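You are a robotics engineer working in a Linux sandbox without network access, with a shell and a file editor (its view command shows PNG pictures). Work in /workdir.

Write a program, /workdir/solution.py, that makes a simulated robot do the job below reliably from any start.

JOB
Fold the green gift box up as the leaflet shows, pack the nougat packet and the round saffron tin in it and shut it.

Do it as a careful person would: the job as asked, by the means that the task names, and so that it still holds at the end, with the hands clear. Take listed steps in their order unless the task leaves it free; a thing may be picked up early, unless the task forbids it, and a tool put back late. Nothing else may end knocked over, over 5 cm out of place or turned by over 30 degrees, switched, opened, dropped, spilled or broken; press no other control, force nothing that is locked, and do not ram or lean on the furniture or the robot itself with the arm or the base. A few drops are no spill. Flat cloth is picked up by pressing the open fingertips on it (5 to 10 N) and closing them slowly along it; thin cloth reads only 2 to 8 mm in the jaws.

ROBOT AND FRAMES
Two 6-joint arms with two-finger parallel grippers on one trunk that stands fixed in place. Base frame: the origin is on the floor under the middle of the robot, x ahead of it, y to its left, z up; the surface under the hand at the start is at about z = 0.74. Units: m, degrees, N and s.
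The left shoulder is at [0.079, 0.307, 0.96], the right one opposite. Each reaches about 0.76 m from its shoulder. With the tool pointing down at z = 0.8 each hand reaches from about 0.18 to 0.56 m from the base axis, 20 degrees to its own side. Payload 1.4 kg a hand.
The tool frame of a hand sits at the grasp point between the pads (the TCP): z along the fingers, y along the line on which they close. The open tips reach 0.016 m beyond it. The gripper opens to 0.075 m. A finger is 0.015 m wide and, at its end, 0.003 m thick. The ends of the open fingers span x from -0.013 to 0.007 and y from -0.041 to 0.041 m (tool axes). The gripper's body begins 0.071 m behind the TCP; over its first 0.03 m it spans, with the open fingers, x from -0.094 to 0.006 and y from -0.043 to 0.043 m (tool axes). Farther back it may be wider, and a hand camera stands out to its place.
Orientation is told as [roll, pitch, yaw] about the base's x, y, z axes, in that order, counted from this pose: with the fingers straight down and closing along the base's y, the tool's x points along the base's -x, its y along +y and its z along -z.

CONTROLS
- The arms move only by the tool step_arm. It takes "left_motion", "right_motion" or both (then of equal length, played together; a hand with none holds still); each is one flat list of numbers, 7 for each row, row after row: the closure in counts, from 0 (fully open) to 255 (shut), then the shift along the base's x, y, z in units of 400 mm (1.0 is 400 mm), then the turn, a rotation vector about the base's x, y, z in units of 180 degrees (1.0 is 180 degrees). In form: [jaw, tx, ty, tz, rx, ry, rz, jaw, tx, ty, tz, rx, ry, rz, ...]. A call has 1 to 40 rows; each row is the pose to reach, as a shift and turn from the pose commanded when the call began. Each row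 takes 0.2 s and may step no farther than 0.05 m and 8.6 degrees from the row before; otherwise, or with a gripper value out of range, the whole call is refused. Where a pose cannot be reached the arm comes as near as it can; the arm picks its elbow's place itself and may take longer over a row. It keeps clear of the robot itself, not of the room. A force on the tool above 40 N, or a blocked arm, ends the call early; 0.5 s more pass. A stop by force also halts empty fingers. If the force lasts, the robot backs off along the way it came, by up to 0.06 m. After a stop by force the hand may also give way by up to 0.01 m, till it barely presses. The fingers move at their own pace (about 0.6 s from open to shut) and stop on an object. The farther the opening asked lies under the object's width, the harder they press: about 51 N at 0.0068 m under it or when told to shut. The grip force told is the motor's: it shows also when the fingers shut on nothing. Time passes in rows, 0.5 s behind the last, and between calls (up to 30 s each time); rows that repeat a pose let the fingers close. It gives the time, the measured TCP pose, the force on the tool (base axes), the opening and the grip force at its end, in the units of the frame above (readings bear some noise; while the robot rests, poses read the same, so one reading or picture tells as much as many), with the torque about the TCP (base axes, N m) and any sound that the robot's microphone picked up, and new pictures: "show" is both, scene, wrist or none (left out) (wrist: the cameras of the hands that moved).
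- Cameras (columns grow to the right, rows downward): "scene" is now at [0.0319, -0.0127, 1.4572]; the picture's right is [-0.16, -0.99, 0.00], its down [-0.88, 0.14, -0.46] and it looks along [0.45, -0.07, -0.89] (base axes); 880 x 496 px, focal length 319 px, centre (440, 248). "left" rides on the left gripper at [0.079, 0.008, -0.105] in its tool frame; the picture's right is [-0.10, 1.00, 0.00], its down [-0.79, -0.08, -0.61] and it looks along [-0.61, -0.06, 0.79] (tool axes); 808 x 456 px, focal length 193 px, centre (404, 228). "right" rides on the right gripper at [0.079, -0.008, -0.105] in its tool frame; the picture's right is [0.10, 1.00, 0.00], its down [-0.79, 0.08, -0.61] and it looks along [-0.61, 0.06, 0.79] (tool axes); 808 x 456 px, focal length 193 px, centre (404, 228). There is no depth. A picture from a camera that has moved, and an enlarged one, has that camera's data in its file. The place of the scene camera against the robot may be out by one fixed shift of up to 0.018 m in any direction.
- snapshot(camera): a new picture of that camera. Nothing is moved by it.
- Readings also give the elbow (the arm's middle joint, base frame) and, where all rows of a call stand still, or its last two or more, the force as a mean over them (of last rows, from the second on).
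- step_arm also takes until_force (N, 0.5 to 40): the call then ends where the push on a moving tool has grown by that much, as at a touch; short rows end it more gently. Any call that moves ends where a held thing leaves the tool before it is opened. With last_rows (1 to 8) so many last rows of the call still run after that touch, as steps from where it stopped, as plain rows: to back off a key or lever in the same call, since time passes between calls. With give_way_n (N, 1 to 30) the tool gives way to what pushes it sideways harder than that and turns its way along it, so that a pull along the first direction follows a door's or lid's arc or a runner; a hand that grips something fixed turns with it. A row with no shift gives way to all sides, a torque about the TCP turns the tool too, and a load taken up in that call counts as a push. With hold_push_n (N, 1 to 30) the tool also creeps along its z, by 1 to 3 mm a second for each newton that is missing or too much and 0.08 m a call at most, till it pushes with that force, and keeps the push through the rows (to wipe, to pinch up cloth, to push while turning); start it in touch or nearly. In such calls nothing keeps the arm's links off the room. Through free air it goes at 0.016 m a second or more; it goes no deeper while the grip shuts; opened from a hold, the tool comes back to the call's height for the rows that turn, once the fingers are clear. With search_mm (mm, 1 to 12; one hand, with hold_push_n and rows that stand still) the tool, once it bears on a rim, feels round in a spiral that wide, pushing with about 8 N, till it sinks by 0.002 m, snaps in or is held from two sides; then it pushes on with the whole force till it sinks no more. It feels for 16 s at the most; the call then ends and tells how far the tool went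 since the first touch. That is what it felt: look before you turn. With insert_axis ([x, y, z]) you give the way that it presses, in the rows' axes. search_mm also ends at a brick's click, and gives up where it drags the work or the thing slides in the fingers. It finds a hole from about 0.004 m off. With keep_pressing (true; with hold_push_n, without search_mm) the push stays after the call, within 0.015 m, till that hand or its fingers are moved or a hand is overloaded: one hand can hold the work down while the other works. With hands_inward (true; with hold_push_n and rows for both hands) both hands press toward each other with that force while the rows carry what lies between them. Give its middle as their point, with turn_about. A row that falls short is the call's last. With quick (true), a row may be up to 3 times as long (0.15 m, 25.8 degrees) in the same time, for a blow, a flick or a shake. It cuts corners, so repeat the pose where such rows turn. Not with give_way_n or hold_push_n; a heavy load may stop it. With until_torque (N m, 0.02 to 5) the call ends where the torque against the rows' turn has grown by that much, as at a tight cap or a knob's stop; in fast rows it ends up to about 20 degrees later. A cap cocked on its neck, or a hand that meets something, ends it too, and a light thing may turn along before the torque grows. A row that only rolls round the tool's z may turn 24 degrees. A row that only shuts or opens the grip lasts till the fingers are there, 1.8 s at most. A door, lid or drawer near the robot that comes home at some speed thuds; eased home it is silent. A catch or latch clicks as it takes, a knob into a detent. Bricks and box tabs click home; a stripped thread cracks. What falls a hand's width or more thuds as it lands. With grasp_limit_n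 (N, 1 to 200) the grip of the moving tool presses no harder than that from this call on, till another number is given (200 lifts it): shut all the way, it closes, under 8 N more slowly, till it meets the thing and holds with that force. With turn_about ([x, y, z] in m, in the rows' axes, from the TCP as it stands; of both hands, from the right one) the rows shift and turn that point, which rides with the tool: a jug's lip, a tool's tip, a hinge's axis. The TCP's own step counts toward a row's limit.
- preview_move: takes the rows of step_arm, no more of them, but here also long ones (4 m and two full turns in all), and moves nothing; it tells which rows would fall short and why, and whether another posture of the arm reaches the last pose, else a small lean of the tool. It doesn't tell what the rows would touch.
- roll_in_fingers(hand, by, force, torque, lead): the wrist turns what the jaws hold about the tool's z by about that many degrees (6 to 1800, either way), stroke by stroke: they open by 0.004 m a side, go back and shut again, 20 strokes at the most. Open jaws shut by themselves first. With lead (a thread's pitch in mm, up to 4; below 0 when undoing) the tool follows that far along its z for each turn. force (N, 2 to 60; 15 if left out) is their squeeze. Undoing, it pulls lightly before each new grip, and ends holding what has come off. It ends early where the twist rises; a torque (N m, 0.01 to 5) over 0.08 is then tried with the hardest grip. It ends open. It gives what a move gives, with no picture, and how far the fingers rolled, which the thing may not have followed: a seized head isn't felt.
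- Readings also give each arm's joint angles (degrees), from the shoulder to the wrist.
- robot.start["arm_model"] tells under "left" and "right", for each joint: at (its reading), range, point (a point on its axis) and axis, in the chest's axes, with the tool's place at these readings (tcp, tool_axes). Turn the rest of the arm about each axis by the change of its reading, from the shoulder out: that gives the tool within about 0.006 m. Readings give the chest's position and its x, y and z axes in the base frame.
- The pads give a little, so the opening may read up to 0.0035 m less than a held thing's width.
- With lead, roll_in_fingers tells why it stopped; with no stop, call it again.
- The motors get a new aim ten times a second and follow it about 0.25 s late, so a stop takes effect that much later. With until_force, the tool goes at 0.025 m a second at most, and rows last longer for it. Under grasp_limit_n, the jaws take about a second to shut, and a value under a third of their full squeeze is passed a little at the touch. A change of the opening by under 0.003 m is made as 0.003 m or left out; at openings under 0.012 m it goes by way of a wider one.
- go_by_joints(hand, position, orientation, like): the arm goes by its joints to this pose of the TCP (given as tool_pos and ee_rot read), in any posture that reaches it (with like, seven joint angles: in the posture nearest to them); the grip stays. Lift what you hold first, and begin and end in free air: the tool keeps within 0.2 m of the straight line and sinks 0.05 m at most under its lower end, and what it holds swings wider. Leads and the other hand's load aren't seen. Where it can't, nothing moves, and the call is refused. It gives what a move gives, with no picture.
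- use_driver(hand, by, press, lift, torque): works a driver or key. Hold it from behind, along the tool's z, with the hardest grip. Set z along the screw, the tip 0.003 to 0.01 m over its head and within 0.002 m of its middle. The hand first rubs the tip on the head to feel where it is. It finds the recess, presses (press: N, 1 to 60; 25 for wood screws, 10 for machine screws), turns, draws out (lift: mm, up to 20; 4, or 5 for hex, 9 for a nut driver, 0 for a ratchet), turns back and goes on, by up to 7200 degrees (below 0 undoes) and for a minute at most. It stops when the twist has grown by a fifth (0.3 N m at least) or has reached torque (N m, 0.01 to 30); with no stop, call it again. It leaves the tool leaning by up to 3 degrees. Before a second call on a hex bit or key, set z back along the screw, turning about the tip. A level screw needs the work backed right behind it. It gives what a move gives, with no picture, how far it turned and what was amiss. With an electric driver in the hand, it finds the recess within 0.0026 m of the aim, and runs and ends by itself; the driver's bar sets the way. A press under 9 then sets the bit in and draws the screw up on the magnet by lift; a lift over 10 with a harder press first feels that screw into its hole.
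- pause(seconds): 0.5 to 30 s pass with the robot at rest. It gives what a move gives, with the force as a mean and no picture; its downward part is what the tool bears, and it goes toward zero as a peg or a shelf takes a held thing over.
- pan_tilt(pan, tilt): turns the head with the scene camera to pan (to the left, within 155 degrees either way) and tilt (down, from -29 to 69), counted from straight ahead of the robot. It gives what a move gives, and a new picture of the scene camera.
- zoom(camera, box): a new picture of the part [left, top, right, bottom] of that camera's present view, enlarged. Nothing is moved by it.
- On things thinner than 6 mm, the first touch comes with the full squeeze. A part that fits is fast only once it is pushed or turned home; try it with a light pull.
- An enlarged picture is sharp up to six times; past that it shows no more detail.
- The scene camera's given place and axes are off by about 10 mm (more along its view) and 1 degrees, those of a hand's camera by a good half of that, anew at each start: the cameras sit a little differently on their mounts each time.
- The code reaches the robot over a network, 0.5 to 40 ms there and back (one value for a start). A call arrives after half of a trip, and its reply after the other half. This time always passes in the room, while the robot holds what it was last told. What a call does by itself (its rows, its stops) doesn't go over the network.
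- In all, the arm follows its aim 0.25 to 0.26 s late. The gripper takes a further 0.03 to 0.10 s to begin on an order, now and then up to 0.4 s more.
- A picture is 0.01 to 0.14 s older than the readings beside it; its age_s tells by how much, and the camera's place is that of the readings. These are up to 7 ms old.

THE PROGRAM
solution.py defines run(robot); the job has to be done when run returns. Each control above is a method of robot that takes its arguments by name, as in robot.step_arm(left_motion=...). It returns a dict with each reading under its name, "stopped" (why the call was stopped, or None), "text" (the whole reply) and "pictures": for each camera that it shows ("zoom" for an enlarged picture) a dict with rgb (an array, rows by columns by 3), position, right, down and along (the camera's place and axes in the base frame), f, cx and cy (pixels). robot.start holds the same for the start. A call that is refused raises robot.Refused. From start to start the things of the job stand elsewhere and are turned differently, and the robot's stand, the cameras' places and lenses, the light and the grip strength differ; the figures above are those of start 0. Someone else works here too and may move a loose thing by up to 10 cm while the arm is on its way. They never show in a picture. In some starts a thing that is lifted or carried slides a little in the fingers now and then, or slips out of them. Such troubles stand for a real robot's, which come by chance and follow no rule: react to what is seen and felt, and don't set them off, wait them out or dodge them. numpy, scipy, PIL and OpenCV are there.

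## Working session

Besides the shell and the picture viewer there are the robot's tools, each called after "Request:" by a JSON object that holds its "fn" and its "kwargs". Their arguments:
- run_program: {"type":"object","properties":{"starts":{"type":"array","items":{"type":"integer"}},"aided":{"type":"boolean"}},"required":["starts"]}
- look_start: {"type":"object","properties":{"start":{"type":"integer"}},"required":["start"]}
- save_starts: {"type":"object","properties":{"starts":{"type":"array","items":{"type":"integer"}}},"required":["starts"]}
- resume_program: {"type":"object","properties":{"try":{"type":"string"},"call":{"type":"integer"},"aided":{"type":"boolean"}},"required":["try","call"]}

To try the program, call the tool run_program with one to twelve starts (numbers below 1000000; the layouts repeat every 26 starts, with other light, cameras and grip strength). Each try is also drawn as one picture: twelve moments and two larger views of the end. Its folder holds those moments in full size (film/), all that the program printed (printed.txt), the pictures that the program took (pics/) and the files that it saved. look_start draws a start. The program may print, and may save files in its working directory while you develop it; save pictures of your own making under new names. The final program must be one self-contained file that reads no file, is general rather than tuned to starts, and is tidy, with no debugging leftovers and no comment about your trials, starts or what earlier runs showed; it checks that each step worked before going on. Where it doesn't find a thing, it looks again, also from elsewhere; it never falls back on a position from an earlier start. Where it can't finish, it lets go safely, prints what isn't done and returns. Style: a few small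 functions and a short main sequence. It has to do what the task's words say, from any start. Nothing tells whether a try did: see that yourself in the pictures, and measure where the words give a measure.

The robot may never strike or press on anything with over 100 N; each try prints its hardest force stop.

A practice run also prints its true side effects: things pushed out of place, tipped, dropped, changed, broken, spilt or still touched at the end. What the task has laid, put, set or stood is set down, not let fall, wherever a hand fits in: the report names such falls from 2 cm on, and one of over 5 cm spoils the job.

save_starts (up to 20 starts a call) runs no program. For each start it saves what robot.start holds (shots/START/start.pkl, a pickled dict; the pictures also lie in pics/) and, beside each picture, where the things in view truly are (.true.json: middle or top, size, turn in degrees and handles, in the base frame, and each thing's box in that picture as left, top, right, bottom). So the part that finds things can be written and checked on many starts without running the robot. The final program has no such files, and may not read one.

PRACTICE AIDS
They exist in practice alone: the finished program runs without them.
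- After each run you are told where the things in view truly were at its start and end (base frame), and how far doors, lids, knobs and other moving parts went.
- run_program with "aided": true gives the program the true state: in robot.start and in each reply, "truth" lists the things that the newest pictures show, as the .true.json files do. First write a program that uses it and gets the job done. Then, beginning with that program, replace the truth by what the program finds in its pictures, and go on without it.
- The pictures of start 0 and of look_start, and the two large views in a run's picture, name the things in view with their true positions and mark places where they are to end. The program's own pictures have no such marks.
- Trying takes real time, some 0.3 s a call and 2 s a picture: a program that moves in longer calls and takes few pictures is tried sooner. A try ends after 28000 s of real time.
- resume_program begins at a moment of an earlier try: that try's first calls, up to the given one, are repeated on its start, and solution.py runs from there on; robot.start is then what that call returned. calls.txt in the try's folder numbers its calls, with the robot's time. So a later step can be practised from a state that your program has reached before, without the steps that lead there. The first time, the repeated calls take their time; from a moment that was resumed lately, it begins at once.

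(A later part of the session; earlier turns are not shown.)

```bash
cd /workdir && cat src/c_see.py src/d_find.py
```

```text
SHARED = ('front', 'back', 'lid', 'tuck')
CREASES = [(0, p) for p in SHARED] + [(s, p) for s in NAME for p in PANELS if p not in SHARED + ('floor',)]
RIMS = {panel: np.vstack([np.linspace(a, b, int(np.hypot(*np.subtract(b, a)) / 5) + 1, endpoint=False)
                          for a, b in zip(corners, corners[1:] + corners[:1])]) for panel, (*_, corners) in PANELS.items()}
# Pale lines that show how a panel stands: its cut edges, or the front of the frame printed on the lid.
LINES = {**RIMS, 'lid': np.linspace((217, 0), (217, 65), 40)}


def half(folds, side):
    return {panel: angle for (s, panel), angle in folds.items() if s in (0, side)}


class View:
    """A picture, how much each pixel is like the card, the table or a pale line on the card, and the camera."""

    def __init__(self, picture, camera=None):
        self.rgb = cv2.GaussianBlur(picture['rgb'].astype(np.float32), (0, 0), 0.8)
        red, green = self.rgb[..., 0], self.rgb[..., 1]
        hue = (green - red) / (green + red + 12)
        self.green = np.clip((hue - 0.02) / 0.1, 0, 1)
        self.bare = np.float32((hue < -0.04) | (hue < 0.04) & (red > 150))
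        self.pale = cv2.morphologyEx(np.clip(-hue, -0.2, 0.05), cv2.MORPH_TOPHAT, np.ones((9, 9)))
        self.f, self.centre = picture['f'], np.array([picture['cx'], picture['cy']]) - 0.5
        axes = turn(turn_vector(np.array([picture[k] for k in ('right', 'down', 'along')]).T))
        self.place, self.axes = camera or (np.array(picture['position']) * 1000, axes)

    def project(self, points):
        local = (points - self.place) @ self.axes
        return self.centre + self.f * local[..., :2] / np.maximum(local[..., 2:], 10)

    def at_height(self, pixels, z):
        rays = np.insert((pixels - self.centre) / self.f, 2, 1, axis=-1) @ self.axes.T
        return self.place + rays * (z - self.place[2]) / rays[..., 2:]

    def pixels(self, origin, yaw, folds, side, panel, points, depth=None):
        """Where points of a panel show: at a depth in the card, else on its near face."""
        frame, (rot, shift) = rz(yaw) @ np.diag([1.0, side, 1]), placed(panel, half(folds, side))
        rot, shift = frame @ rot, origin + frame @ shift
        depth = depth or 3 * ((self.place - shift) @ rot[:, 2] > 1.5)
        return self.project(shift + points @ rot[:, :2].T + depth * rot[:, 2])

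    def rims(self, origin, yaw, folds):
        return [self.pixels(origin, yaw, folds, side, panel, rim) for side in NAME for panel, rim in RIMS.items()]

    def shape(self, rims, shrink=1):
        mask = np.zeros(np.array(self.green.shape) // shrink, np.float32)
        for rim in rims:
            cv2.fillPoly(mask, [np.int32(rim * 16 / shrink)], 1, shift=4)
        return mask


def sample(image, pixels):
    return map_coordinates(image, [pixels[..., 1], pixels[..., 0]], order=1)


def match_edges(view, rims, reach):
    """For the rim points on the card's outline: their indices, outward normals and the way to the edge in the picture."""
    points, mask = np.vstack(rims), view.shape(rims)
    normals = np.vstack([np.roll(rim, 1, 0) - np.roll(rim, -1, 0) for rim in rims])[:, ::-1] * [1, -1]
    normals /= np.linalg.norm(normals, axis=1, keepdims=True) + 1e-9
    covered = sample(mask, points[:, None] + np.array([-7, -3, 3, 7])[:, None] * normals[:, None]) @ [1, 1, -1, -1]
    index = np.flatnonzero(np.abs(covered) > 1.8)
    normals, steps = normals[index] * np.sign(covered[index, None]), np.arange(-reach - 4.5, reach + 4.6, 0.5)
    lines = points[index, None] + steps[:, None] * normals[:, None]
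    green, bare, steps = sample(view.green, lines), sample(view.bare, lines), steps[9:-9]
    score = (green[:, 7:-11] - green[:, 11:-7]) * green[:, 3:-15] * bare[:, 18:]
    best = (score * np.exp(-0.5 * (steps / reach) ** 2)).argmax(1)
    found = score[np.arange(len(best)), best] > 0.25
    return index[found], normals[found], steps[best[found]]


def fit_edges(view, rims_for, spread, reaches):
    """The small changes, of about this spread, that lay rims_for(changes) on the picture, and how many points agree."""
    x = np.zeros(len(spread))
    for reach in reaches:
        rims = rims_for(x * spread)
        index, normals, way = match_edges(view, rims, reach)
        slopes = np.array([((np.vstack(rims_for((x + d) * spread)) - np.vstack(rims))[index] * normals).sum(1) / 1e-3
                           for d in 1e-3 * np.eye(len(x))]).T
        step = np.zeros(len(x))
        for scale in np.geomspace(reach, 0.5 + reach / 8, 6):
            weighted = slopes.T / (scale ** 2 + (way - slopes @ step) ** 2) / 4
            step = np.linalg.solve(weighted @ slopes + np.eye(len(x)), weighted @ way - x)
        x += step
    return x * spread, int((np.abs(way - slopes @ step) < 1.2).sum())


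def search_box(view, origin, yaw, folds):
    """The place and turn at which the card's shape best covers the green of the picture."""
    seen = cv2.resize(view.green - view.bare, None, fx=0.25, fy=0.25, interpolation=cv2.INTER_AREA)
    for turns in (range(-40, 41, 8), range(-6, 7, 2)):
        tries = []
        for change in turns:
            shape = view.shape(view.rims(origin, yaw + change, folds), 4)
            template = (2 * shape - cv2.dilate(shape, np.ones((7, 7))))
            scores = cv2.matchTemplate(np.pad(seen, 50), template, cv2.TM_CCORR)
            tries.append(cv2.minMaxLoc(scores)[1::2] + (change,))
        _, spot, change = max(tries)
        origin, yaw = view.at_height(view.project(origin) + 4 * (np.array(spot) - 50), TABLE), yaw + change
    return origin, yaw


def fit_box(view, origin, yaw, folds):
    """How many points agree, and the place and turn of the box with about these folds."""
    def state(x):
        return origin + [*x[:2], 0], yaw + x[2], {**folds, **{c: folds[c] + d for c, d in zip(loose, x[3:])}}
    loose = [c for c in CREASES if c in folds]
    x, count = fit_edges(view, lambda x: view.rims(*state(x)), np.r_[10, 10, 4, [6] * len(loose)], (24, 16, 10, 6, 4, 2))
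    return count, *state(x)[:2]


def fit_camera(view, origin, yaw):
    """Correct the view's camera by the flat blank; gives how many points agree."""
    place, axes = view.place, view.axes

    def rims_for(x):
        view.place, view.axes = place + x[:3], turn(x[3:]) @ axes
        return view.rims(origin, yaw, {})
    x, count = fit_edges(view, rims_for, np.r_[[15] * 3, [0.06] * 3], (36, 28, 20, 12, 8, 5, 3, 2))
    rims_for(x)
    return count


# Hand poses (fingertip, then lean, pitch and yaw) from which a hand's camera sees the flat blank.
VIEWS = [(-60, 60, 130, 10, 0, 0), (0, 90, 130, 25, 5, 80), (-30, 30, 130, 20, 20, 40), (0, 0, 110, 50, -10, -30),
         (-20, 20, 110, 50, 30, -30), (-40, 160, 110, 65, 25, -20), (-100, 160, 110, 0, 20, -30), (-40, 80, 70, -10, 10, -30),
         (80, 180, 90, -10, 30, 90), (-20, 40, 70, 20, 30, 120), (40, 100, 110, 40, 25, 110), (60, 120, 90, 40, -10, 90),
         (30, 90, 70, 30, -5, 70)]
PARK = {LEFT: [350, 400, 930], RIGHT: [350, -160, 930]}


def park(rig, *sides):
    rig.move({s: rig.in_room(s, PARK[s], aim(20, 10, 20), rig.at(s).gap if rig.at(s) else 0) for s in sides}, swing=True)
    for side in sides:
        if rig.arms[side].astray:
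            rig.restart(side)


def glance(rig, place, width):
    """An enlarged picture of the scene camera."""
    middle, size = rig.scene.project(place), rig.scene.f * width / np.array([1660, 2945])
    reply = rig.robot.zoom(camera='scene', box=[int(v) for v in (*(middle - size), *(middle + size))])
    return View(reply['pictures']['zoom'], (rig.scene.place, rig.scene.axes))


def starts_for(rig, view):
    return (rig.origin, rig.yaw), search_box(view, rig.origin, rig.yaw, rig.folds)


def sees_box(rig, view):
    """Measure where the box is, if this view shows it."""
    count, origin, yaw = max((fit_box(view, *start, rig.folds) for start in starts_for(rig, view)), key=lambda fit: fit[0])
    LOOKED(rig, view, count, origin, yaw, rig.folds)  #D
    if count >= 50:
        rig.view = view
        rig.set_box(origin, yaw)
    return count >= 50


def look(rig):
    if not any(sees_box(rig, glance(rig, rig.origin + [75, 0, 0], width)) for width in (780, 1200)):
        raise Failed('the box is not to be seen')


def measure(rig, side, **ranges):
    """Note the angles of these creases that best explain the last look, and give the first."""
    def score(angles):
        rig.expect(side, **dict(zip(ranges, angles)))
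        box = rig.origin, rig.yaw, rig.folds
        lines = [view.pixels(*box, s, panel, LINES[panel], 1) for s in ([side] if side else NAME) for panel in panels]
        return (view.shape(view.rims(*box)) * seen).sum() + 300 * sample(view.pale, np.vstack(lines)).sum()
    view, seen, panels = rig.view, rig.view.green - rig.view.bare, [name.replace('_', ' ') for name in ranges]
    best = max(product(*ranges.values()), key=score)
    rig.expect(side, **dict(zip(ranges, best)))
    LOG('  measured', side, dict(zip(ranges, best)), [LAST.get((side, p)) for p in panels])  #D
    return best[0]


def camera_on_blank(rig, view):
    """How many points agree, and the camera's place and axes in the frame of the flat blank."""
    fits, given = [], (view.place, view.axes)
    for origin, yaw in starts_for(rig, view):
        view.place, view.axes = given
        fits.append((fit_camera(view, origin, yaw), rz(-yaw) @ (view.place - origin), rz(-yaw) @ view.axes))
    return max(fits, key=lambda fit: fit[0])


def hand_view(rig, side):
    """The newest picture of a hand's camera, placed by the known errors, and that camera's nominal mount."""
    arm = rig.arms[side]
    view, q = View(rig.reply['pictures'][arm.name]), arm.read(rig.reply)
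    tcp, rot = arm.forward(q)[:2]
    shift, tilt = rot.T @ (view.place - tcp), rot.T @ view.axes
    tcp, rot = arm.forward(q + arm.error)[:2]
    view.place, view.axes = tcp + rot @ (shift + arm.mount[:3]), rot @ turn(arm.mount[3:]) @ tilt
    return view, shift, tilt


def shoot(rig, side, where):
    """The joint readings, the camera's nominal mount and its true place over the blank, or None."""
    pose = Pose(where[:3], aim(*where[3:]))
    if rig.room({side: [pose]}) < 8:
        return None
    rig.move({side: pose}, swing=True, hold=2, show='wrist')
    view, shift, tilt = hand_view(rig, side)
    count, place, axes = camera_on_blank(rig, view)
    return (side, rig.arms[side].read(rig.reply), shift, tilt, place, axes) if count > 110 else None


def fit_arms(rig, shots):
    """Find the errors of the joints and camera mounts, and the blank's true place, that explain the shots."""
    spread = np.r_[20, 20, 1.5, np.tile(np.r_[[0.045] * 6, [5] * 3, [0.01] * 3], 2)]

    def unpack(x):
        x = x * spread
        return rig.origin + [*x[:2], 0], rig.yaw + x[2], {LEFT: x[3:15], RIGHT: x[15:]}

    def misses(x):
        (origin, yaw, errors), out = unpack(x), [x]
        for side, q, shift, tilt, place, axes in shots:
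            tcp, rot = rig.arms[side].forward(q + errors[side][:6])[:2]
            out += [tcp + rot @ (shift + errors[side][6:9]) - origin - rz(yaw) @ place,
                    230 * turn_vector(rot @ turn(errors[side][9:]) @ tilt @ (rz(yaw) @ axes).T)]
        return np.concatenate(out)
    fit = least_squares(misses, np.zeros(len(spread)), loss='soft_l1', f_scale=2)
    origin, yaw, errors = unpack(fit.x)
    for side, arm in rig.arms.items():
        arm.error, arm.mount = np.split(errors[side], 2)
        LOG('cal', NAME[side], np.degrees(arm.error), errors[side][6:9], np.degrees(errors[side][9:]))  #D
    LOG('res', np.sqrt((fit.fun[27:].reshape(-1, 6) ** 2).mean(0)), np.abs(fit.fun[27:]).max().round(1), len(shots))  #D
    pickle.dump(shots, open('shots%d.pkl' % len(shots), 'wb'))  #D
    rig.set_box(origin, yaw)


def calibrate(rig, count):
    """Learn the arms' errors and the scene camera's place from the flat blank, which must lie still meanwhile."""
    look(rig)
    for _ in range(3):
        before, shots = rig.origin, {}
        for side in NAME:
            shots[side] = list(islice(filter(None, (shoot(rig, side, where) for where in VIEWS)), count))
            park(rig, side)
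        look(rig)
        if np.linalg.norm(rig.origin - before) < 2 and min(map(len, shots.values())) >= count / 2:
            break
    else:
        raise Failed('the hands cannot get a steady view of the blank')
    _, place, axes = camera_on_blank(rig, rig.view)
    fit_arms(rig, shots[LEFT] + shots[RIGHT])
    rig.scene.place, rig.scene.axes = rig.origin + rz(rig.yaw) @ place, rz(rig.yaw) @ axes


def find_blank(rig):
    park(rig, LEFT, RIGHT)
    for pan in (0, 25, -25):
        rig.scene = View(rig.robot.pan_tilt(pan=pan, tilt=62)['pictures']['scene'])
        if sees_box(rig, rig.scene):
            return
    raise Failed('the blank is not to be seen')
```

```bash
cd /workdir && cat src/f_goods.py src/g_lid.py; cat dev/h.py dev/x1.py dev/r.sh mk.sh
```

```text
NOUGAT, TIN = 'nougat packet', 'saffron tin'
THICK, WIDE = 17, 52
# Each thing's place across the box, toward the right, and the force of its grip.
ACROSS, SQUEEZE = {NOUGAT: -33, TIN: 28}, {NOUGAT: 4, TIN: 8}
# Places for the right hand, and the camera that looks for a thing meanwhile.
LOOKOUTS = (([260, -560, 960], 'scene'), ([340, -20, 1000], 'scene'), ([400, -260, 900], 'wrist'), ([340, 0, 960], 'wrist'))


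def looks_of(name, yaw, foot):
    """A thing as it shows in the plane of its top at 1 mm a pixel, and a filter for the line printed round that top."""
    half = 56 if name == NOUGAT else 30 + int(np.abs(foot).max())
    grid = np.dstack(np.mgrid[-half:half + 1, -half:half + 1])
    if name == NOUGAT:
        off = (np.abs(grid @ rz(yaw)[:2, :2]) - [41.8, 22.3]).max(2)
        body = np.clip(4.2 - off, 0, 1) - np.exp(-off ** 2 / 3)
    else:
        # Glare may wash out the tin's lid, but not its near side.
        off, *lower = (np.linalg.norm(grid - t * foot, axis=2) - 21.3 for t in (0, 0.5, 1))
        body = (np.min([off, *lower], 0) < 3.7) - 0.45 * (off < 3.7)
    line, flanks = np.exp(-off ** 2 / 0.6), np.exp(-(np.abs(off) - 2.4) ** 2 / 0.6)
    return np.float32(body), np.float32(flanks / flanks.sum() - line / line.sum())


def find(view, name, near, reach, tops):
    """How well the thing is seen within reach of a place, the middle of its top, and its yaw; the first height is the likeliest."""
    red, green, blue = np.moveaxis(view.rgb, 2, 0)
    shade = np.minimum(red, blue) / 255 if name == NOUGAT else (red - green) / (red + green + 30) * 2
    offsets, tries = np.dstack(np.mgrid[-reach[0]:reach[0] + 1, -reach[1]:reach[1] + 1, 0:1][..., 0]), []
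    grain = np.float32(offsets.sum(2) % 2 * 0.06)  # This keeps plain ground from matching.
    for top in tops:
        grid, foot = offsets + [*near[:2], top], (view.place - near)[:2] * THICK / (view.place[2] - top + THICK)
        plan = sample(shade, view.project(grid))
        blob = (plan if name == NOUGAT else np.clip(plan, 0.16, 0.44) * 3) + grain
        for yaw in range(-90, 90, 2) if name == NOUGAT else [0]:
            body, line = looks_of(name, yaw, foot)
            scores = cv2.matchTemplate(blob, body, cv2.TM_CCOEFF_NORMED) + 2 * cv2.matchTemplate(plan, line, cv2.TM_CCORR)
            _, score, _, (column, row) = cv2.minMaxLoc(scores)
            tries.append((score - 0.2 * (top != tops[0]), grid[row + len(body) // 2, column + len(body) // 2], yaw))
    return max(tries, key=lambda found: found[0])


def locate(rig, name):
    """The middle of a thing's top and its yaw, on the table or in the box."""
    middle = np.array([440, -160, TABLE])
    for place, camera in LOOKOUTS:
        rig.move({RIGHT: rig.in_room(RIGHT, place, rz(-(place[1] + 300) / 6) @ aim(0, 25), 75)}, swing=True)
        if camera == 'wrist':
            rig.move({RIGHT: rig.at(RIGHT)}, show='wrist')
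        view = hand_view(rig, RIGHT)[0] if camera == 'wrist' else glance(rig, middle, 900)
        score, *found = find(view, name, middle, (315, 400), [TABLE + 22])
        SAW(rig, name, score, *found)  #D
        if score > 0.85:
            return found
    raise Failed('the %s is not to be seen' % name)


def clear_of_board(rig):
    """The least y of the box at which its right flap, and a finger beside it, keep off the board."""
    (nougat, yaw), (tin, _) = locate(rig, NOUGAT), locate(rig, TIN)
    x, y, _ = (np.mgrid[-65:66:5, -95:96:5, 0:1].reshape(3, -1).T @ rz(yaw).T + (nougat + tin) / 2).T
    return (y + np.interp(abs(x - 385), [30, 50, 85, 110], [241, 228, 228, 180])).max()


def in_box(rig, place, low=(-56, -90), high=(56, 90)):
    spot = (rz(-rig.yaw) @ (place - rig.origin))[:2]
    return (spot > low).all() and (spot < high).all()


def grip_for(rig, name, top, yaw):
    """The pose in which to grip a thing, and the hand's pitch in it."""
    def take(pitch, turned):
        spot = top - rz(turned) @ [6 * (name == NOUGAT), 0, THICK - 4]
        return rig.in_room(RIGHT, spot, rz(-turned) @ aim(0, pitch), WIDE + 9 if in_box(rig, top) else 75)
    turns = [yaw, yaw - np.copysign(180, yaw)] if name == NOUGAT else [0, 40, -40, 80]
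    choice = rig.choose(lambda c: {RIGHT: [take(*c), take(*c).but(by=[0, 0, 80])]}, list(product((28, 20, 36, 10, 2), turns)))
    return take(*choice), choice[0]


def pick(rig, name):
    """Grip a thing where the hand's camera has last seen it; gives the hand's pitch."""
    top, yaw = locate(rig, name)
    park(rig, RIGHT)
    for rise in (0, 0, 20, 40):
        above = grip_for(rig, name, top, yaw)[0].but(by=[0, 0, rise + (70 if in_box(rig, top) else 45)])
        rig.move({RIGHT: [above.but(by=[0, 0, max(0, 35 - rise)]), above]}, swing=True, hold=2, show='wrist')
        heights = TABLE + THICK + np.array([3] if in_box(rig, top) else [8, 0])
        score, *found = find(hand_view(rig, RIGHT)[0], name, top, (170, 170), heights)
        SAW(rig, name, score, *found)  #D
        if score < 0.7:
            continue
        aimed, (top, yaw) = top, found
        take, pitch = grip_for(rig, name, top, yaw)
        if np.linalg.norm(top - aimed) < 14 and np.trace(take.axes.T @ above.axes) > 2.97:
            rig.move({RIGHT: [take.but(by=[0, 0, 25]), take]})
            rig.move({RIGHT: take.but(gap=WIDE - 4, grip=True)}, hold=8, grasp_limit_n=SQUEEZE[name])
            T(rig, RIGHT)  #D
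            return pitch
    raise Failed('the hand has lost sight of the %s' % name)


def is_loaded(rig):
    return abs(rig.width(RIGHT) - WIDE) < 8


def pack_in(rig, name):
    """Carry a thing low to the box, and lay it on the floor against the back wall, clear of the tuck flap's way."""
    shift(rig, *MIDDLE, 12)
    rig.laid.discard(name)
    pitch, held = pick(rig, name), rig.at(RIGHT)
    put = held.but(p=[0, ACROSS[name], 7], axes=aim(0, max(pitch, 26)))
    path = [held.but(by=[0, 0, 35]), put.but(p=[-10, 165, 48]), put.but(p=[-10, 150, 85]), put.but(by=[-5, 0, 78])]
    path = path[3:] if abs(held.p[1]) < 90 and abs(held.p[0]) < 56 else path
    try:
        for pose in path + [put.but(by=[-2, 0, 25]), put.but(by=[11, 0, 12]), put.but(by=[15, 0, 0], force=[0, 0, -1.5])]:
            if not is_loaded(rig):
                raise Failed('the hand does not hold the ' + name)
            rig.move({RIGHT: pose}, step=14)
            T(rig, RIGHT)  #D
        rig.laid.add(name)
    finally:
        if is_loaded(rig) and name not in rig.laid:
            rig.move({RIGHT: [rig.at(RIGHT).but(p=[*rig.at(RIGHT).p[:2], 90]), held.but(p=[*held.p[:2], 90]), held]})
        let_go(rig, RIGHT, WIDE + 8, 60)
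        T(rig, RIGHT)  #D


def is_packed(rig, name):
    return name in rig.laid and in_box(rig, locate(rig, name)[0], (-3 if name == NOUGAT else -15, -44), (32, 44))


UPRIGHT = 2
# The lean and yaw of each hand at the side of the upright lid.
AT_LID = {LEFT: (60, -90), RIGHT: (80, 90)}


def lid_grip(lid):
    return Pose(on('lid', {'back': 90, 'lid': lid}, 180, 64), ry(-max(lid, -6)) @ aim(58, 0, -90), 3, grip=True)


def wing_push(side, fold, lid=UPRIGHT, force=0):
    """The front finger on the wing's outer face, the other behind the lid."""
    (lean, yaw), angles = AT_LID[side], {'back': 90, 'lid': lid, 'wing': fold}
    spot, (rot, shift) = on('wing', angles, 168, 111, -2.5), placed('lid', angles)
    gap = max(0, (spot - shift) @ rot[:, 2] + np.interp(fold, [20, 70, 105, 140], [1, 18, 18, 1]))
    return Pose(spot, ry(-lid) @ aim(lean, 0, yaw), gap, -np.sign(yaw), placed('wing', angles)[0] @ [0, 0, force])


def braced(rig, side, path, down):
    """The path of one hand, while the other stays put and takes up its sideways force and the twist from it."""
    holder = rig.at(-side)
    loads = [(pose.force * [-1, 1, 0], (pose.p * [1, -1, 1] - holder.p) * [1, 1, 0]) for pose in path]
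    return {side: path, -side: [holder.but(force=force - [0, 0, down], torque=np.cross(lever, force)) for force, lever in loads]}


def flatten_wing(rig, side):
    """Fold a wing flat against the lid and pinch both."""
    start = wing_push(side, -20)
    rig.move({side: [start.back(60), start, wing_push(side, 0)]}, swing=True)
    for folds, force in (((0, 15, 30), 5), ((45, 60), 4.5), ((75, 90), 4.5), ((105, 120, 135), 4.5)):
        rig.move(braced(rig, side, [wing_push(side, fold, force=force) for fold in folds], 3), step=6)
        T(rig, side)  #D
    rig.move(braced(rig, side, [wing_push(side, 150).but(grip=True)], 3), hold=0, grasp_limit_n=200)
    rig.move({side: wing_push(side, 172).but(grip=True)}, hold=8)
    T(rig, side)  #D
    check_grip(rig, side, 3)
    rig.expect(side, wing=170)


def free_wing(rig, side, lid):
    rig.move({side: [wing_push(side, fold, lid) for fold in range(160, 80, -15)]}, step=6)
    rig.move({side: rig.at(side).back(70)}, hold=0)
    rig.expect(side, wing=97)


def fold_wings(rig):
    """Fold both wings; the right hand keeps its wing and tips the lid forward."""
    stands = measure(rig, 0, lid=range(-30, 41, 2))
    take = lid_grip(stands).but(grip=False, gap=50)
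    rig.move({LEFT: [take.back(78).but(by=[-6, 0, 0]), take]}, swing=True)
    pinch(rig, LEFT, 5)
    T(rig, LEFT)  #D
    rig.move({LEFT: [lid_grip(a) for a in np.linspace(stands, UPRIGHT, 4)]}, step=6, grasp_limit_n=12)
    rig.move({LEFT: rig.at(LEFT).but(force=[0, 0, -3])}, hold=3, grasp_limit_n=200)
    rig.expect(back=90, lid=UPRIGHT)
    look(rig)
    flatten_wing(rig, RIGHT)
    rig.move({RIGHT: rig.at(RIGHT).but(force=[0, 0, -3])})
    let_go(rig, LEFT, 40, 85)
    look(rig)
    flatten_wing(rig, LEFT)
    free_wing(rig, LEFT, UPRIGHT)
    park(rig, LEFT)
    rig.move({RIGHT: [wing_push(RIGHT, 172, a).but(grip=True, force=ry(-a) @ [0, 0, -3]) for a in (12, 20, 28, 35)]}, step=6)
    rig.expect(lid=35)
    look(rig)


def astride(lid, fold, slack=0, push=0, down=0):
    """Jaws astride the lid's front edge, the front tip on the tuck flap and the rear one on the lid."""
    angles = {'back': 90, 'lid': lid, 'tuck': fold}
    pitch = max(0, lid + fold / 2 - 90)
    front, rear = on('tuck', angles, 260, 0, -1), on('lid', angles, 200, 0, -1)
    gap = max(10, (rear - front) @ ry(-lid)[:, 0] / cos(lid - pitch) - 2 + slack)
    return Pose(front, aim(22, pitch, 90), gap, -1, placed('tuck', angles)[0] @ [0, 0, push] - [0, 0, down])


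def fold_tuck(rig):
    start = astride(35, -15)
    rig.move({LEFT: [start.but(by=[0, 0, 55]), start, astride(35, 0)]}, swing=True)
    for folds in ((0, 15, 30), (45, 60), (75, 90), (100, 108)):
        rig.move(braced(rig, LEFT, [astride(35, fold, 6, 8 - fold / 220) for fold in folds], 1), step=6)
        T(rig, LEFT)  #D
    rig.move(braced(rig, LEFT, [astride(35, 116, 0, 7), astride(35, 116, 0, 0, 2)], 1), step=6, hold=3)
    rig.expect(tuck=116)
    T(rig, LEFT)  #D


def on_lid(lid, gap, pitch, down):
    return Pose(on('lid', {'back': 90, 'lid': lid}, 194, 4, -1), aim(22, pitch, 90), gap, 1, [0, 0, -down])


def retake_tuck(rig, lid):
    start = astride(lid, 50, 15)
    rig.move({LEFT: [start.but(by=[0, 0, 55]), start]}, swing=True)
    rig.move({LEFT: [astride(lid, 75, 6), astride(lid, 100, 3), astride(lid, 116, down=2)]}, step=6, hold=3)


def shut_lid(rig):
    """Lower the lid with the tuck flap held in till it is behind the front wall, then press the lid home."""
    if (0, 'tuck') not in rig.folds:
        shift(rig, *MIDDLE, 12)
        fold_wings(rig)
        fold_tuck(rig)
        free_wing(rig, RIGHT, 35)
    elif rig.folds[0, 'lid'] < 76:
        retake_tuck(rig, rig.folds[0, 'lid'])
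    else:
        rig.move({LEFT: on_lid(76, 70, 15, 0).but(by=[0, 0, 20])}, swing=True)
    if rig.folds[0, 'lid'] < 76:
        rig.move({LEFT: [astride(lid, 116, down=lid / 19) for lid in (42, 50, 57, 64, 70) if lid > rig.folds[0, 'lid'] - 7]}, step=6)
        T(rig, LEFT)  #D
        rig.move({LEFT: [on_lid(72, 48, 32, 5), on_lid(76, 66, 20, 6)]}, step=6)
        T(rig, LEFT)  #D
    rig.move({LEFT: [on_lid(lid, 70, 15, force) for lid, force in ((83, 7), (90, 9), (90, 16))]}, step=6, hold=4)
    T(rig, LEFT)  #D
    rig.move({LEFT: [rig.at(LEFT).slack(), rig.at(LEFT).slack().but(by=[0, 0, 50])]}, step=5)
    rig.expect(lid=91, tuck=89)
    for side in NAME:
        rig.expect(side, wing=98)


def is_shut(rig):
    return measure(rig, 0, lid=range(-30, 97)) >= 88


# ---- development harness
import pickle, os, sys, traceback, time
np.set_printoptions(precision=1, suppress=True, linewidth=220)
OUT = []; TRUE = {}; LAST = {}; DRY = False
def LOG(*a):
    if not DRY: open('log.txt', 'a').write(' '.join(map(str, a)) + '\n')
class Count:
    def __init__(s, r): s.r = r; s.n = 0; s.start = r.start; s.Refused = getattr(r, 'Refused', KeyError); s.last = None
    def __getattr__(s, k):
        def f(**a):
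            s.n += 1; s.last = r = getattr(s.r, k)(**a)
            ex = [l for l in r['text'].split('\n') if not l.startswith(('clock', 'left_', 'right_', 'chest', 'head', 'left joints', 'right joints', 'stops so far'))]
            for n in ('left', 'right'):
                if k == 'step_arm' and np.linalg.norm(r[n + '_ft_force']) > 33: LOG('  force', s.n, n, I(r[n + '_ft_force']))
            if ex and k in ('step_arm', 'pause'): LOG('  !%d' % s.n, str(ex)[:160])
            return r
        return f
def I(v): return '(' + ','.join('%d' % round(x) for x in v) + ')'
def key(name):
    w = name.split()[3:]; s = {'left': 1, 'right': -1}.get(w[0], 0); w = ' '.join(w[1:] if s else w)
    return s, {'front wall': 'front', 'back wall': 'back', 'tuck flap': 'tuck', 'outer wall': 'outer', 'wall top': 'top', 'inner wall': 'inner', 'lid wing': 'wing'}.get(w, w)
def short(k): return {1: 'L', -1: 'R', 0: ''}[k[0]] + {'front': 'FW', 'back': 'BW', 'lid': 'LID', 'tuck': 'TK', 'front ear': 'fe', 'back ear': 'be', 'outer': 'ow', 'top': 'tp', 'inner': 'iw', 'wing': 'wg'}[k[1]]
def news(A, origin, yaw, folds={}):
    o = []; r = A.robot.last
    for t in r.get('truth') or []:
        TRUE[t['name']] = t
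        if t['name'] == 'green gift box':
            d = np.array(t['centre']) * 1000 - origin - [0, 0, 1]; dy = t['yaw'] + 90 - yaw
            if np.abs(d).max() > 1.6 or abs(dy) > 1 or t['tilt']: o.append('box%s%.0f' % (I(d), dy) + (' tilt %s' % t['tilt'] if t['tilt'] else ''))
        elif 'now' in t and t['name'].startswith('green'):
            k = key(t['name']); bad = k in folds and abs(folds[k] - t['now']) > 6
            if abs(t['now'] - LAST.get(k, 0)) > (0.7 if k[1] == 'lid' and t['now'] > 75 else 2.5) or bad: LAST[k] = t['now']; o.append(short(k) + '=%.0f' % t['now'] + ('[%.0f]' % folds[k] if bad else ''))
    return ' '.join(sorted(o))
def tips(A): return ' '.join('%s%s w%.0f F%.0f' % (NAME[s][0], I(A.tip(s) - A.at(s).p), A.width(s), np.linalg.norm(A.reply[NAME[s] + '_ft_force'])) for s in NAME if A.at(s) and abs(A.at(s).p[1]) < 245)
def T(A, cam=None, tag=''):
    if DRY: return
    o = ''
    if PEEK and 'truth' in A.robot.start: A.robot.snapshot(camera=NAME.get(cam, 'scene')); o = news(A, A.origin, A.yaw)
    f = sys._getframe(1); LOG('T%d' % A.robot.n, f.f_code.co_name, tag, o, '|', tips(A))
PEEK = True
def LOOKED(A, view, count, origin, yaw, folds):
    f = sys._getframe(4 if sys._getframe(2).f_code.co_name == '<genexpr>' else 2)
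    LOG('L%d' % A.robot.n, f.f_code.co_name, 'n%d' % count, 'moved%s%.0f' % (I((origin - A.origin)[:2]), yaw - A.yaw), news(A, origin, yaw, folds), '|', tips(A))
    p = next(iter(A.robot.last['pictures'].values()))
    pickle.dump(dict(pic={**p, 'rgb': cv2.imencode('.png', p['rgb'])[1]}, cam=(view.place, view.axes), before=(A.origin, A.yaw, dict(A.folds)), after=(origin, yaw, folds), truth=A.robot.last.get('truth'), where=f.f_code.co_name), open('look%03d.pkl' % A.robot.n, 'wb'))
def SAW(A, name, score, top, yaw):
    r = A.robot.last; t = [t for t in r.get('truth') or [] if name in t['name']]; b = TRUE.get('green gift box'); news(A, A.origin, A.yaw)
    LOG('S%d' % A.robot.n, name[:3], '%.2f' % score, I(top), yaw, *(['true-seen', I(np.array([*t[0]['centre'][:2], t[0]['foot_top_z'][1]]) * 1000 - top), t[0]['yaw'], t[0]['tilt']] if t else []))
    p = next(iter(r['pictures'].values()))
def pack(o):
    if type(o).__name__ in ('Arm', 'Pose', 'View'): return ('@', type(o).__name__, pack({k: v for k, v in vars(o).items() if k not in ('rgb', 'green', 'bare', 'pale')}))
    if isinstance(o, dict): return {k: pack(v) for k, v in o.items()}
    return o
def unpack(o):
    if isinstance(o, tuple) and len(o) == 3 and isinstance(o[0], str) and o[0] == '@':
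        x = object.__new__(globals()[o[1]]); vars(x).update(unpack(o[2])); return x
    if isinstance(o, dict): return {k: unpack(v) for k, v in o.items()}
    return o
def stages(robot, todo, resume=None):
    if resume:
        d = unpack(pickle.load(open('/workdir/runs/%s/%s.pkl' % resume, 'rb')))
        A = object.__new__(Rig); A.robot = Count(robot); A.reply = robot.start; A.robot.n = d.pop('n'); vars(A).update(d); look(A)
    else: A = Rig(Count(robot))
    if DRY: A.origin = np.array(robot.BOX)
    t0 = time.time()
    for f in todo:
        try: f(A)
        except Failed as e:
            m = 'FAILED %s: %s %s' % (f.__name__, str(e)[:110], ['%s:%d' % (f.name, f.lineno) for f in traceback.extract_tb(e.__traceback__)][1:-1])
            if DRY: print(m, file=sys.stderr); park(A, LEFT, RIGHT); continue
            print(m); LOG(m); return
        if not DRY: pickle.dump(pack({**{k: v for k, v in vars(A).items() if k not in ('robot', 'reply', 'view')}, 'n': A.robot.n}), open(f.__name__ + '.pkl', 'wb'))
        LOG('==', f.__name__, A.robot.n, '%.0fs' % (time.time() - t0))
    print('done')
def st(name, *a):
    def f(A): until(A, *a)
    f.__name__ = name; return f
ALL = [st('prepare', is_ready, prepare), st('bendf', is_bent, bend_wall, 'front'), st('front', is_upright, crease_wall, 'front'), st('bendb', is_bent, bend_wall, 'back'),
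       st('back', is_upright, crease_wall, 'back'), st('earsl', ears_are_in, fold_ears, LEFT), st('earsr', ears_are_in, fold_ears, RIGHT),
       st('right', has_clicked, make_side, RIGHT), st('left', has_clicked, make_side, LEFT), st('nougat', is_packed, pack_in, NOUGAT),
       st('tin', is_packed, pack_in, TIN), st('shut', is_shut, shut_lid)]
def run(robot):
    if DRY: return stages(robot, ALL)
    stages(robot, ALL[0:99])
#!/bin/bash
# r.sh FIRST LAST [run stage]: choose the stages that solution.py runs
cd /workdir
if [ -z "$3" ]; then R="stages(robot, ALL[$1:$2])"; else R="stages(robot, ALL[$1:$2], ('$3', '$4'))"; grep "^== $4 " runs/$3/log.txt; fi
sed -i "\$s/.*/    $R/" dev/x1.py && ./b.sh
#!/bin/bash
cd /workdir; cat src/a_arm.py src/b_card.py src/c_see.py src/d_find.py src/e_fold.py src/f_goods.py src/g_lid.py src/h_main.py | grep -v '  #D$' | python3 -c "import sys,re; sys.stdout.write(re.sub(r'\n{4,}', '\n\n\n', sys.stdin.read()))" > solution.py; python3 -m py_compile solution.py; python3 -m pyflakes solution.py 2>/dev/null; wc solution.py
```

```bash
cd /workdir && grep -n "" runs/126_start22/log.txt | tail -75 | cut -c1-260; cat dev/t3.py
```

```text
73:  measured 1 {'back_ear': 82} [82.3]
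74:== earsl 216 595s
75:L218 hold_down n259 moved(0,0)0 box(0,2,0)-0 | l(-6,1,2) w47 F14
76:T222 fold_ear  BW=75 Rbe=157 box(0,2,0)-0 | l(-6,1,2) w47 F13 r(8,-3,6) w0 F4
77:T228 fold_ear  Rbe=82 Rfe=155 box(0,2,0)-0 | l(-6,1,2) w47 F14 r(-6,-3,0) w0 F3
78:L238 withdraw n301 moved(0,0)-0 Rfe=81 box(0,2,0)-0 | 
79:  measured 0 {'front': 84} [82.6]
80:  measured 0 {'back': 72, 'lid': -15} [74.8, -19.0]
81:  measured -1 {'front_ear': 82} [80.8]
82:  measured -1 {'back_ear': 82} [82.3]
83:== earsr 238 660s
84:L240 hold_down n245 moved(0,0)0 box(0,2,0)-0 | l(-7,1,1) w46 F14
85:T244 square  BW=92 Rbe=90 box(-1,2,0)-0 | l(-7,0,2) w47 F14 r(1,0,1) w3 F5
86:T251 square  BW=84 FW=92 Rbe=82 Rfe=90 | l(-7,0,2) w46 F14 r(-3,1,2) w5 F9
87:L256 make_side n238 moved(-2,-1)0 FW=87 Rfe=81 box(0,2,0)-0 | l(-8,0,1) w47 F14
88:T260 pry up Riw=5 Row=4 Rtp=6 box(-1,2,0)-0 | l(-8,0,1) w47 F14 r(-1,-3,-2) w71 F6
89:T263 pry top Riw=14 Row=21 Rtp=21 box(-1,2,0)-0 | l(-8,0,1) w47 F14 r(-1,-9,-4) w70 F3
90:L265 pry n235 moved(0,0)0 Riw=1 Row=6[0] Rtp=7[14] box(-1,2,0)-0 | l(-8,0,1) w47 F14 r(-3,-1,-1) w0 F4
91:T269 roll_side  Rbe=90 Rfe=90 Row=90 box(-1,3,0)-0 | l(-8,0,2) w47 F13 r(0,-1,0) w0 F3
92:T272 roll_side  FW=84 Riw=13 Rtp=58 box(-1,3,0)-0 | l(-8,0,2) w47 F13 r(0,-6,4) w72 F1
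93:T274 roll_side  Riw=24 Rtp=90 box(-1,3,0)-0 | l(-8,0,2) w47 F14 r(1,-6,1) w48 F4
94:T276 roll_side  Riw=68 box(-1,3,0)-0 | l(-8,0,2) w47 F14 r(2,-2,1) w23 F3
95:  !277 ['stopped in row 9 (left hand): the force on the tool passed its limit at 40 N (the readings are from after the stop); the commanded pose is now the measured on
96:TROUBLE a move ended early: stopped in row 9 (left hand): the force on the tool passed its limit at 40 N (the readings ['make_side:1106', 'roll_side:1073', 'move:272', 'send:256']
97:L285 withdraw n253 moved(-1,-1)-0 Riw=107[100] Rtp=70[80] box(1,2,0)-0 | 
98:RETRY make_side -1
99:L287 hold_down n204 moved(0,0)0 Riw=107[100] box(0,2,0)-0 | l(-8,3,1) w47 F16
100:T290 roll_side  Riw=61 Rtp=50 box(0,2,0)-0 | l(-9,3,1) w47 F16 r(-1,-1,-3) w0 F5
101:T293 roll_side  BW=90 FW=90 Rbe=122 Rfe=123 Riw=57 Row=73 Rtp=59 box(0,2,0)-0 | l(-9,3,1) w47 F16 r(2,-23,34) w71 F6
102:T295 roll_side  Rbe=109 Rfe=88 Riw=74 Row=69 Rtp=45 box(0,2,0)-0 | l(-9,3,1) w47 F16 r(10,-31,31) w48 F10
103:T297 roll_side  Riw=80 Rtp=38 box(0,2,0)-0 | l(-9,3,1) w47 F16 r(13,-33,36) w24 F13
104:T300 roll_side  Riw=88 Row=72 Rtp=32 box(0,2,0)-0 | l(-9,3,1) w47 F15 r(14,-28,42) w0 F18
105:  !311 ['stopped in row 4 (right hand): the force on the tool passed its limit at 210 N (the readings are from after the stop); the commanded pose is now the measured 
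106:TROUBLE a move ended early: stopped in row 4 (right hand): the force on the tool passed its limit at 210 N (the readin ['make_side:1107', 'click_side:1090', 'move:272', 'send:256']
107:L316 withdraw n237 moved(-19,-45)-0 Rbe=82[90] Riw=60[100] Row=49[90] Rtp=39[80] box(1,2,0)0 | 
108:RETRY make_side -1
109:L324 withdraw n218 moved(0,-4)-0 Riw=60[100] Row=49[90] Rtp=39[80] box(0,2,0)1 | 
110:L326 hold_down n153 moved(0,0)0 BW=80 LID=-22[-15] Rbe=82[90] Row=49[90] box(0,2,0)1 | l(-7,1,1) w46 F16
111:T329 roll_side  Rbe=90 Row=90 box(0,2,0)1 | l(-7,2,1) w46 F15 r(-2,0,-2) w0 F3
112:T332 roll_side  BW=92 Rbe=142 Riw=53 Row=76 Rtp=61 box(0,2,0)1 | l(-6,1,1) w46 F14 r(0,-21,35) w72 F7
113:T334 roll_side  Rbe=114 Riw=75 Row=70 Rtp=44 box(0,2,0)1 | l(-7,1,1) w46 F15 r(11,-29,30) w47 F10
114:T336 roll_side  Riw=81 Rtp=38 box(0,2,0)1 | l(-7,1,1) w46 F15 r(13,-32,35) w24 F12
115:T339 roll_side  Rbe=109 Riw=89 Row=73 Rtp=31 box(0,2,0)1 | l(-7,1,1) w46 F15 r(14,-27,41) w0 F16
116:  !347 ['stopped in row 4 (right hand): the force on the tool passed its limit at 105 N (the readings are from after the stop); the commanded pose is now the measured 
117:TROUBLE a move ended early: stopped in row 4 (right hand): the force on the tool passed its limit at 105 N (the readin ['make_side:1107', 'click_side:1090', 'move:272', 'send:256']
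118:L352 withdraw n209 moved(-12,-37)4 Low=3 Rbe=88 Riw=61[100] Row=50[90] Rtp=38[80] box(0,3,0)1 | 
119:RETRY make_side -1
120:L360 withdraw n204 moved(-3,-1)-0 Riw=61[100] Row=50[90] Rtp=38[80] box(0,2,0)1 | 
121:L362 hold_down n139 moved(0,0)0 Row=50[90] box(0,2,0)1 | l(-7,3,1) w46 F17
122:T365 roll_side  Row=90 box(0,2,0)1 | l(-8,2,1) w46 F15 r(-3,0,-1) w0 F3
123:T368 roll_side  Row=55 Rtp=57 box(0,2,0)1 | l(-8,2,1) w46 F15 r(5,-17,34) w71 F7
124:T370 roll_side  Rfe=91 Riw=69 Rtp=50 box(0,2,0)1 | l(-7,2,1) w46 F14 r(9,-17,31) w48 F15
125:T372 roll_side  Rbe=92 Rfe=95 Riw=73 Rtp=46 box(0,2,0)1 | l(-7,2,1) w46 F15 r(13,-16,37) w24 F18
126:T375 roll_side  Riw=86 Row=59 Rtp=34 box(0,2,0)1 | l(-7,2,1) w46 F15 r(17,-19,47) w0 F22
127:L392 withdraw n225 moved(-26,-46)-6 Rbe=88 Rfe=87 Riw=62[100] Row=50[90] Rtp=48[80] box(-1,3,0)1 | 
128:RETRY make_side -1
129:L400 withdraw n232 moved(-5,-1)-1 Riw=61[100] Row=50[90] Rtp=48[80] box(0,2,0)0 | 
130:L402 hold_down n157 moved(0,0)0 BW=88 LID=-21[-15] Rbe=85 Riw=61[100] box(0,2,0)-0 | l(-6,3,1) w46 F16
131:T405 roll_side  Rbe=90 Rfe=90 Row=90 box(0,2,0)-0 | l(-6,3,1) w46 F15 r(-2,0,-1) w0 F3
132:T408 roll_side  Rbe=97 Row=56 Rtp=57 box(0,2,0)-0 | l(-6,2,1) w46 F15 r(7,-17,35) w71 F8
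133:T410 roll_side  Rbe=104 Rfe=96 Riw=70 Rtp=50 box(0,2,0)-0 | l(-6,2,1) w46 F15 r(11,-19,31) w48 F14
134:T412 roll_side  Rbe=114 Rfe=103 Riw=73 Row=60 Rtp=46 box(0,2,0)-0 | l(-7,3,1) w46 F15 r(15,-20,38) w24 F16
135:T415 roll_side  Rfe=97 Riw=83 Rtp=36 box(0,2,0)-0 | l(-7,3,1) w46 F15 r(17,-20,46) w0 F19
136:L432 withdraw n233 moved(-23,-44)-3 LID=-21[-15] Rbe=87 Rfe=87 Riw=62[100] Row=52[90] Rtp=48[80] box(0,3,0)0 | 
137:RETRY make_side -1
138:L440 withdraw n229 moved(-6,0)-0 Riw=61[100] Row=51[90] Rtp=48[80] box(0,2,0)1 | 
139:L442 hold_down n161 moved(0,0)0 LID=-22[-15] Rbe=84 Riw=61[100] box(0,2,0)1 | l(-7,1,1) w46 F14
140:T445 roll_side  Rbe=90 Rfe=90 Row=90 box(0,2,0)1 | l(-7,1,1) w46 F15 r(-2,0,-3) w0 F4
141:T448 roll_side  Rbe=98 Row=54 Rtp=58 box(0,2,0)1 | l(-6,1,1) w46 F15 r(7,-17,35) w72 F9
142:T450 roll_side  Rbe=104 Rfe=92 Riw=69 Rtp=50 box(0,2,0)1 | l(-6,1,1) w46 F14 r(11,-18,32) w48 F16
143:T452 roll_side  Rbe=109 Rfe=98 Riw=72 Row=58 Rtp=47 box(0,2,0)1 | l(-6,1,1) w46 F14 r(14,-18,38) w24 F17
144:T455 roll_side  Rbe=112 Riw=84 Rtp=35 box(0,2,0)1 | l(-7,1,1) w46 F14 r(18,-20,47) w0 F21
145:L472 withdraw n235 moved(-24,-43)-3 LID=-22[-15] Rbe=87 Rfe=87 Riw=62[100] Row=52[90] Rtp=47[80] box(0,3,0)0 | 
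146:RETRY make_side -1
147:FAILED right: a step failed 6 times ['f:1428']
import sys; sys.path.insert(0,'/workdir')
import pickle, solution as S, numpy as np
from solution import *
class R: start=pickle.load(open('/workdir/shots/0/start.pkl','rb'))
A=Rig(R)
def cmd(s,p):
    a=A.arms[s]; q=A.solve(s,p,EASY_POSTURE); return q+a.forward(q)[2][:3].T@A.frame(s)@p.force/STIFFNESS
def gap(l,r):
    (a,ra),(b,rb)=A.arms[1].spheres(cmd(1,l)),A.arms[-1].spheres(cmd(-1,r))
    d=np.linalg.norm(a[:,None]-b,axis=2)-ra[:,None]-rb; i,j=np.unravel_index(d.argmin(),d.shape); return '%3.0f(%d,%d)'%(d.min(),i,j)
seated = Pose([-6, 85.5, 14], aim(-4, 26), 10, -1)
for box in ((382,130,1.5),(376,156,1.5),(369,196,1.5)):
    A.origin=np.array([*box[:2],740.]); A.yaw=box[2]
    for H in (ON_FLOOR,Pose([3,42,3],aim(36,2,90),50),Pose([3,38,3],aim(38,2,90),50)):
      for fr in ([0,0,-10],[0,2,-2]):
        print(box,H.p[1],fr,*[gap(h,seated.but(force=fr)) for h in [H.but(force=[0,0,-f]) for f in (17,10,5,0)]+[H.back(b) for b in (30,60,95)]])
```

```bash
cd /workdir && ls runs/126_start22 | head -50; ls runs/126_start22/film; sed -n '270,282p' runs/126_start22/calls.txt | cut -c1-400; head -20 runs/126_start22/log.txt | cut -c1-220
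```

```text
back.pkl
bendb.pkl
bendf.pkl
calls.txt
earsl.pkl
earsr.pkl
film
film.png
front.pkl
log.txt
look002.pkl
look003.pkl
look012.pkl
look024.pkl
look031.pkl
look032.pkl
look061.pkl
look063.pkl
look065.pkl
look074.pkl
look092.pkl
look094.pkl
look097.pkl
look121.pkl
look129.pkl
look131.pkl
look140.pkl
look158.pkl
look160.pkl
look167.pkl
look186.pkl
look194.pkl
look196.pkl
look216.pkl
look218.pkl
look238.pkl
look240.pkl
look256.pkl
look265.pkl
look285.pkl
look287.pkl
look316.pkl
look324.pkl
look326.pkl
look352.pkl
look360.pkl
look362.pkl
look392.pkl
look400.pkl
look402.pkl
00_0s.png
01_45s.png
02_87s.png
03_131s.png
04_190s.png
05_267s.png
06_373s.png
07_519s.png
08_714s.png
09_839s.png
10_984s.png
11_1095s.png
270 678.3 s step_arm
271 683.3 s step_arm
272 683.3 s snapshot
273 685.2 s step_arm
274 685.2 s snapshot
275 686.7 s step_arm
276 686.8 s snapshot
277 689.3 s step_arm
278 690.6 s step_arm
279 692.4 s step_arm
280 693.7 s step_arm
281 695.0 s step_arm
282 696.8 s step_arm
L2 find_blank n336 moved(-22,59)-0 box(-3,11,0)0 | 
L3 calibrate n349 moved(0,0)-0 box(-3,11,0)0 | l(-1,1,0) w0 F1
L12 calibrate n344 moved(0,0)0 box(-3,11,0)0 | l(-2,0,1) w0 F2
cal left [-0.4  0.2  0.3 -0.4 -1.6 -1.3] [-1.5 -0.1  3.4] [-0.1  0.4  0.1]
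cal right [ 0.2 -0.8  0.7  1.1  2.4  2.4] [-2.2  0.1 -0.8] [0.1 0.  0.1]
res [0.2 0.4 0.2 0.1 0.3 0.3] 0.7 6
S14 nou 1.51 (360,-264,762) 16 true-seen (1,8,3) -163.0 0
S16 saf 1.76 (333,-173,762) 0 true-seen (1,6,3) -163.0 0
berth (410,132)
  miss (0,-6,1) (-2,14,1)
  miss (-5,1,1) (-11,6,2)
L24 slide n353 moved(-13,18)1 box(0,3,1)1 | 
  miss (2,-4,0) (2,7,1)
  miss (-4,4,1) (-2,-2,1)
L31 slide n347 moved(-2,4)0 box(-1,3,1)0 | 
L32 calibrate n349 moved(0,0)0 box(-1,3,1)0 | 
L61 calibrate n347 moved(0,0)-0 box(-1,3,1)0 | 
cal left [-0.6 -0.1  0.1  0.  -1.7 -1.2] [-0.7 -0.8  6.5] [-0.2  0.6  0.1]
cal right [ 0.  -0.4  0.9  0.2  1.9  2.1] [-3.6  0.1 -4.6] [0.3 0.  0.1]
res [1.  0.9 0.9 0.6 0.8 0.9] 2.7 26
```

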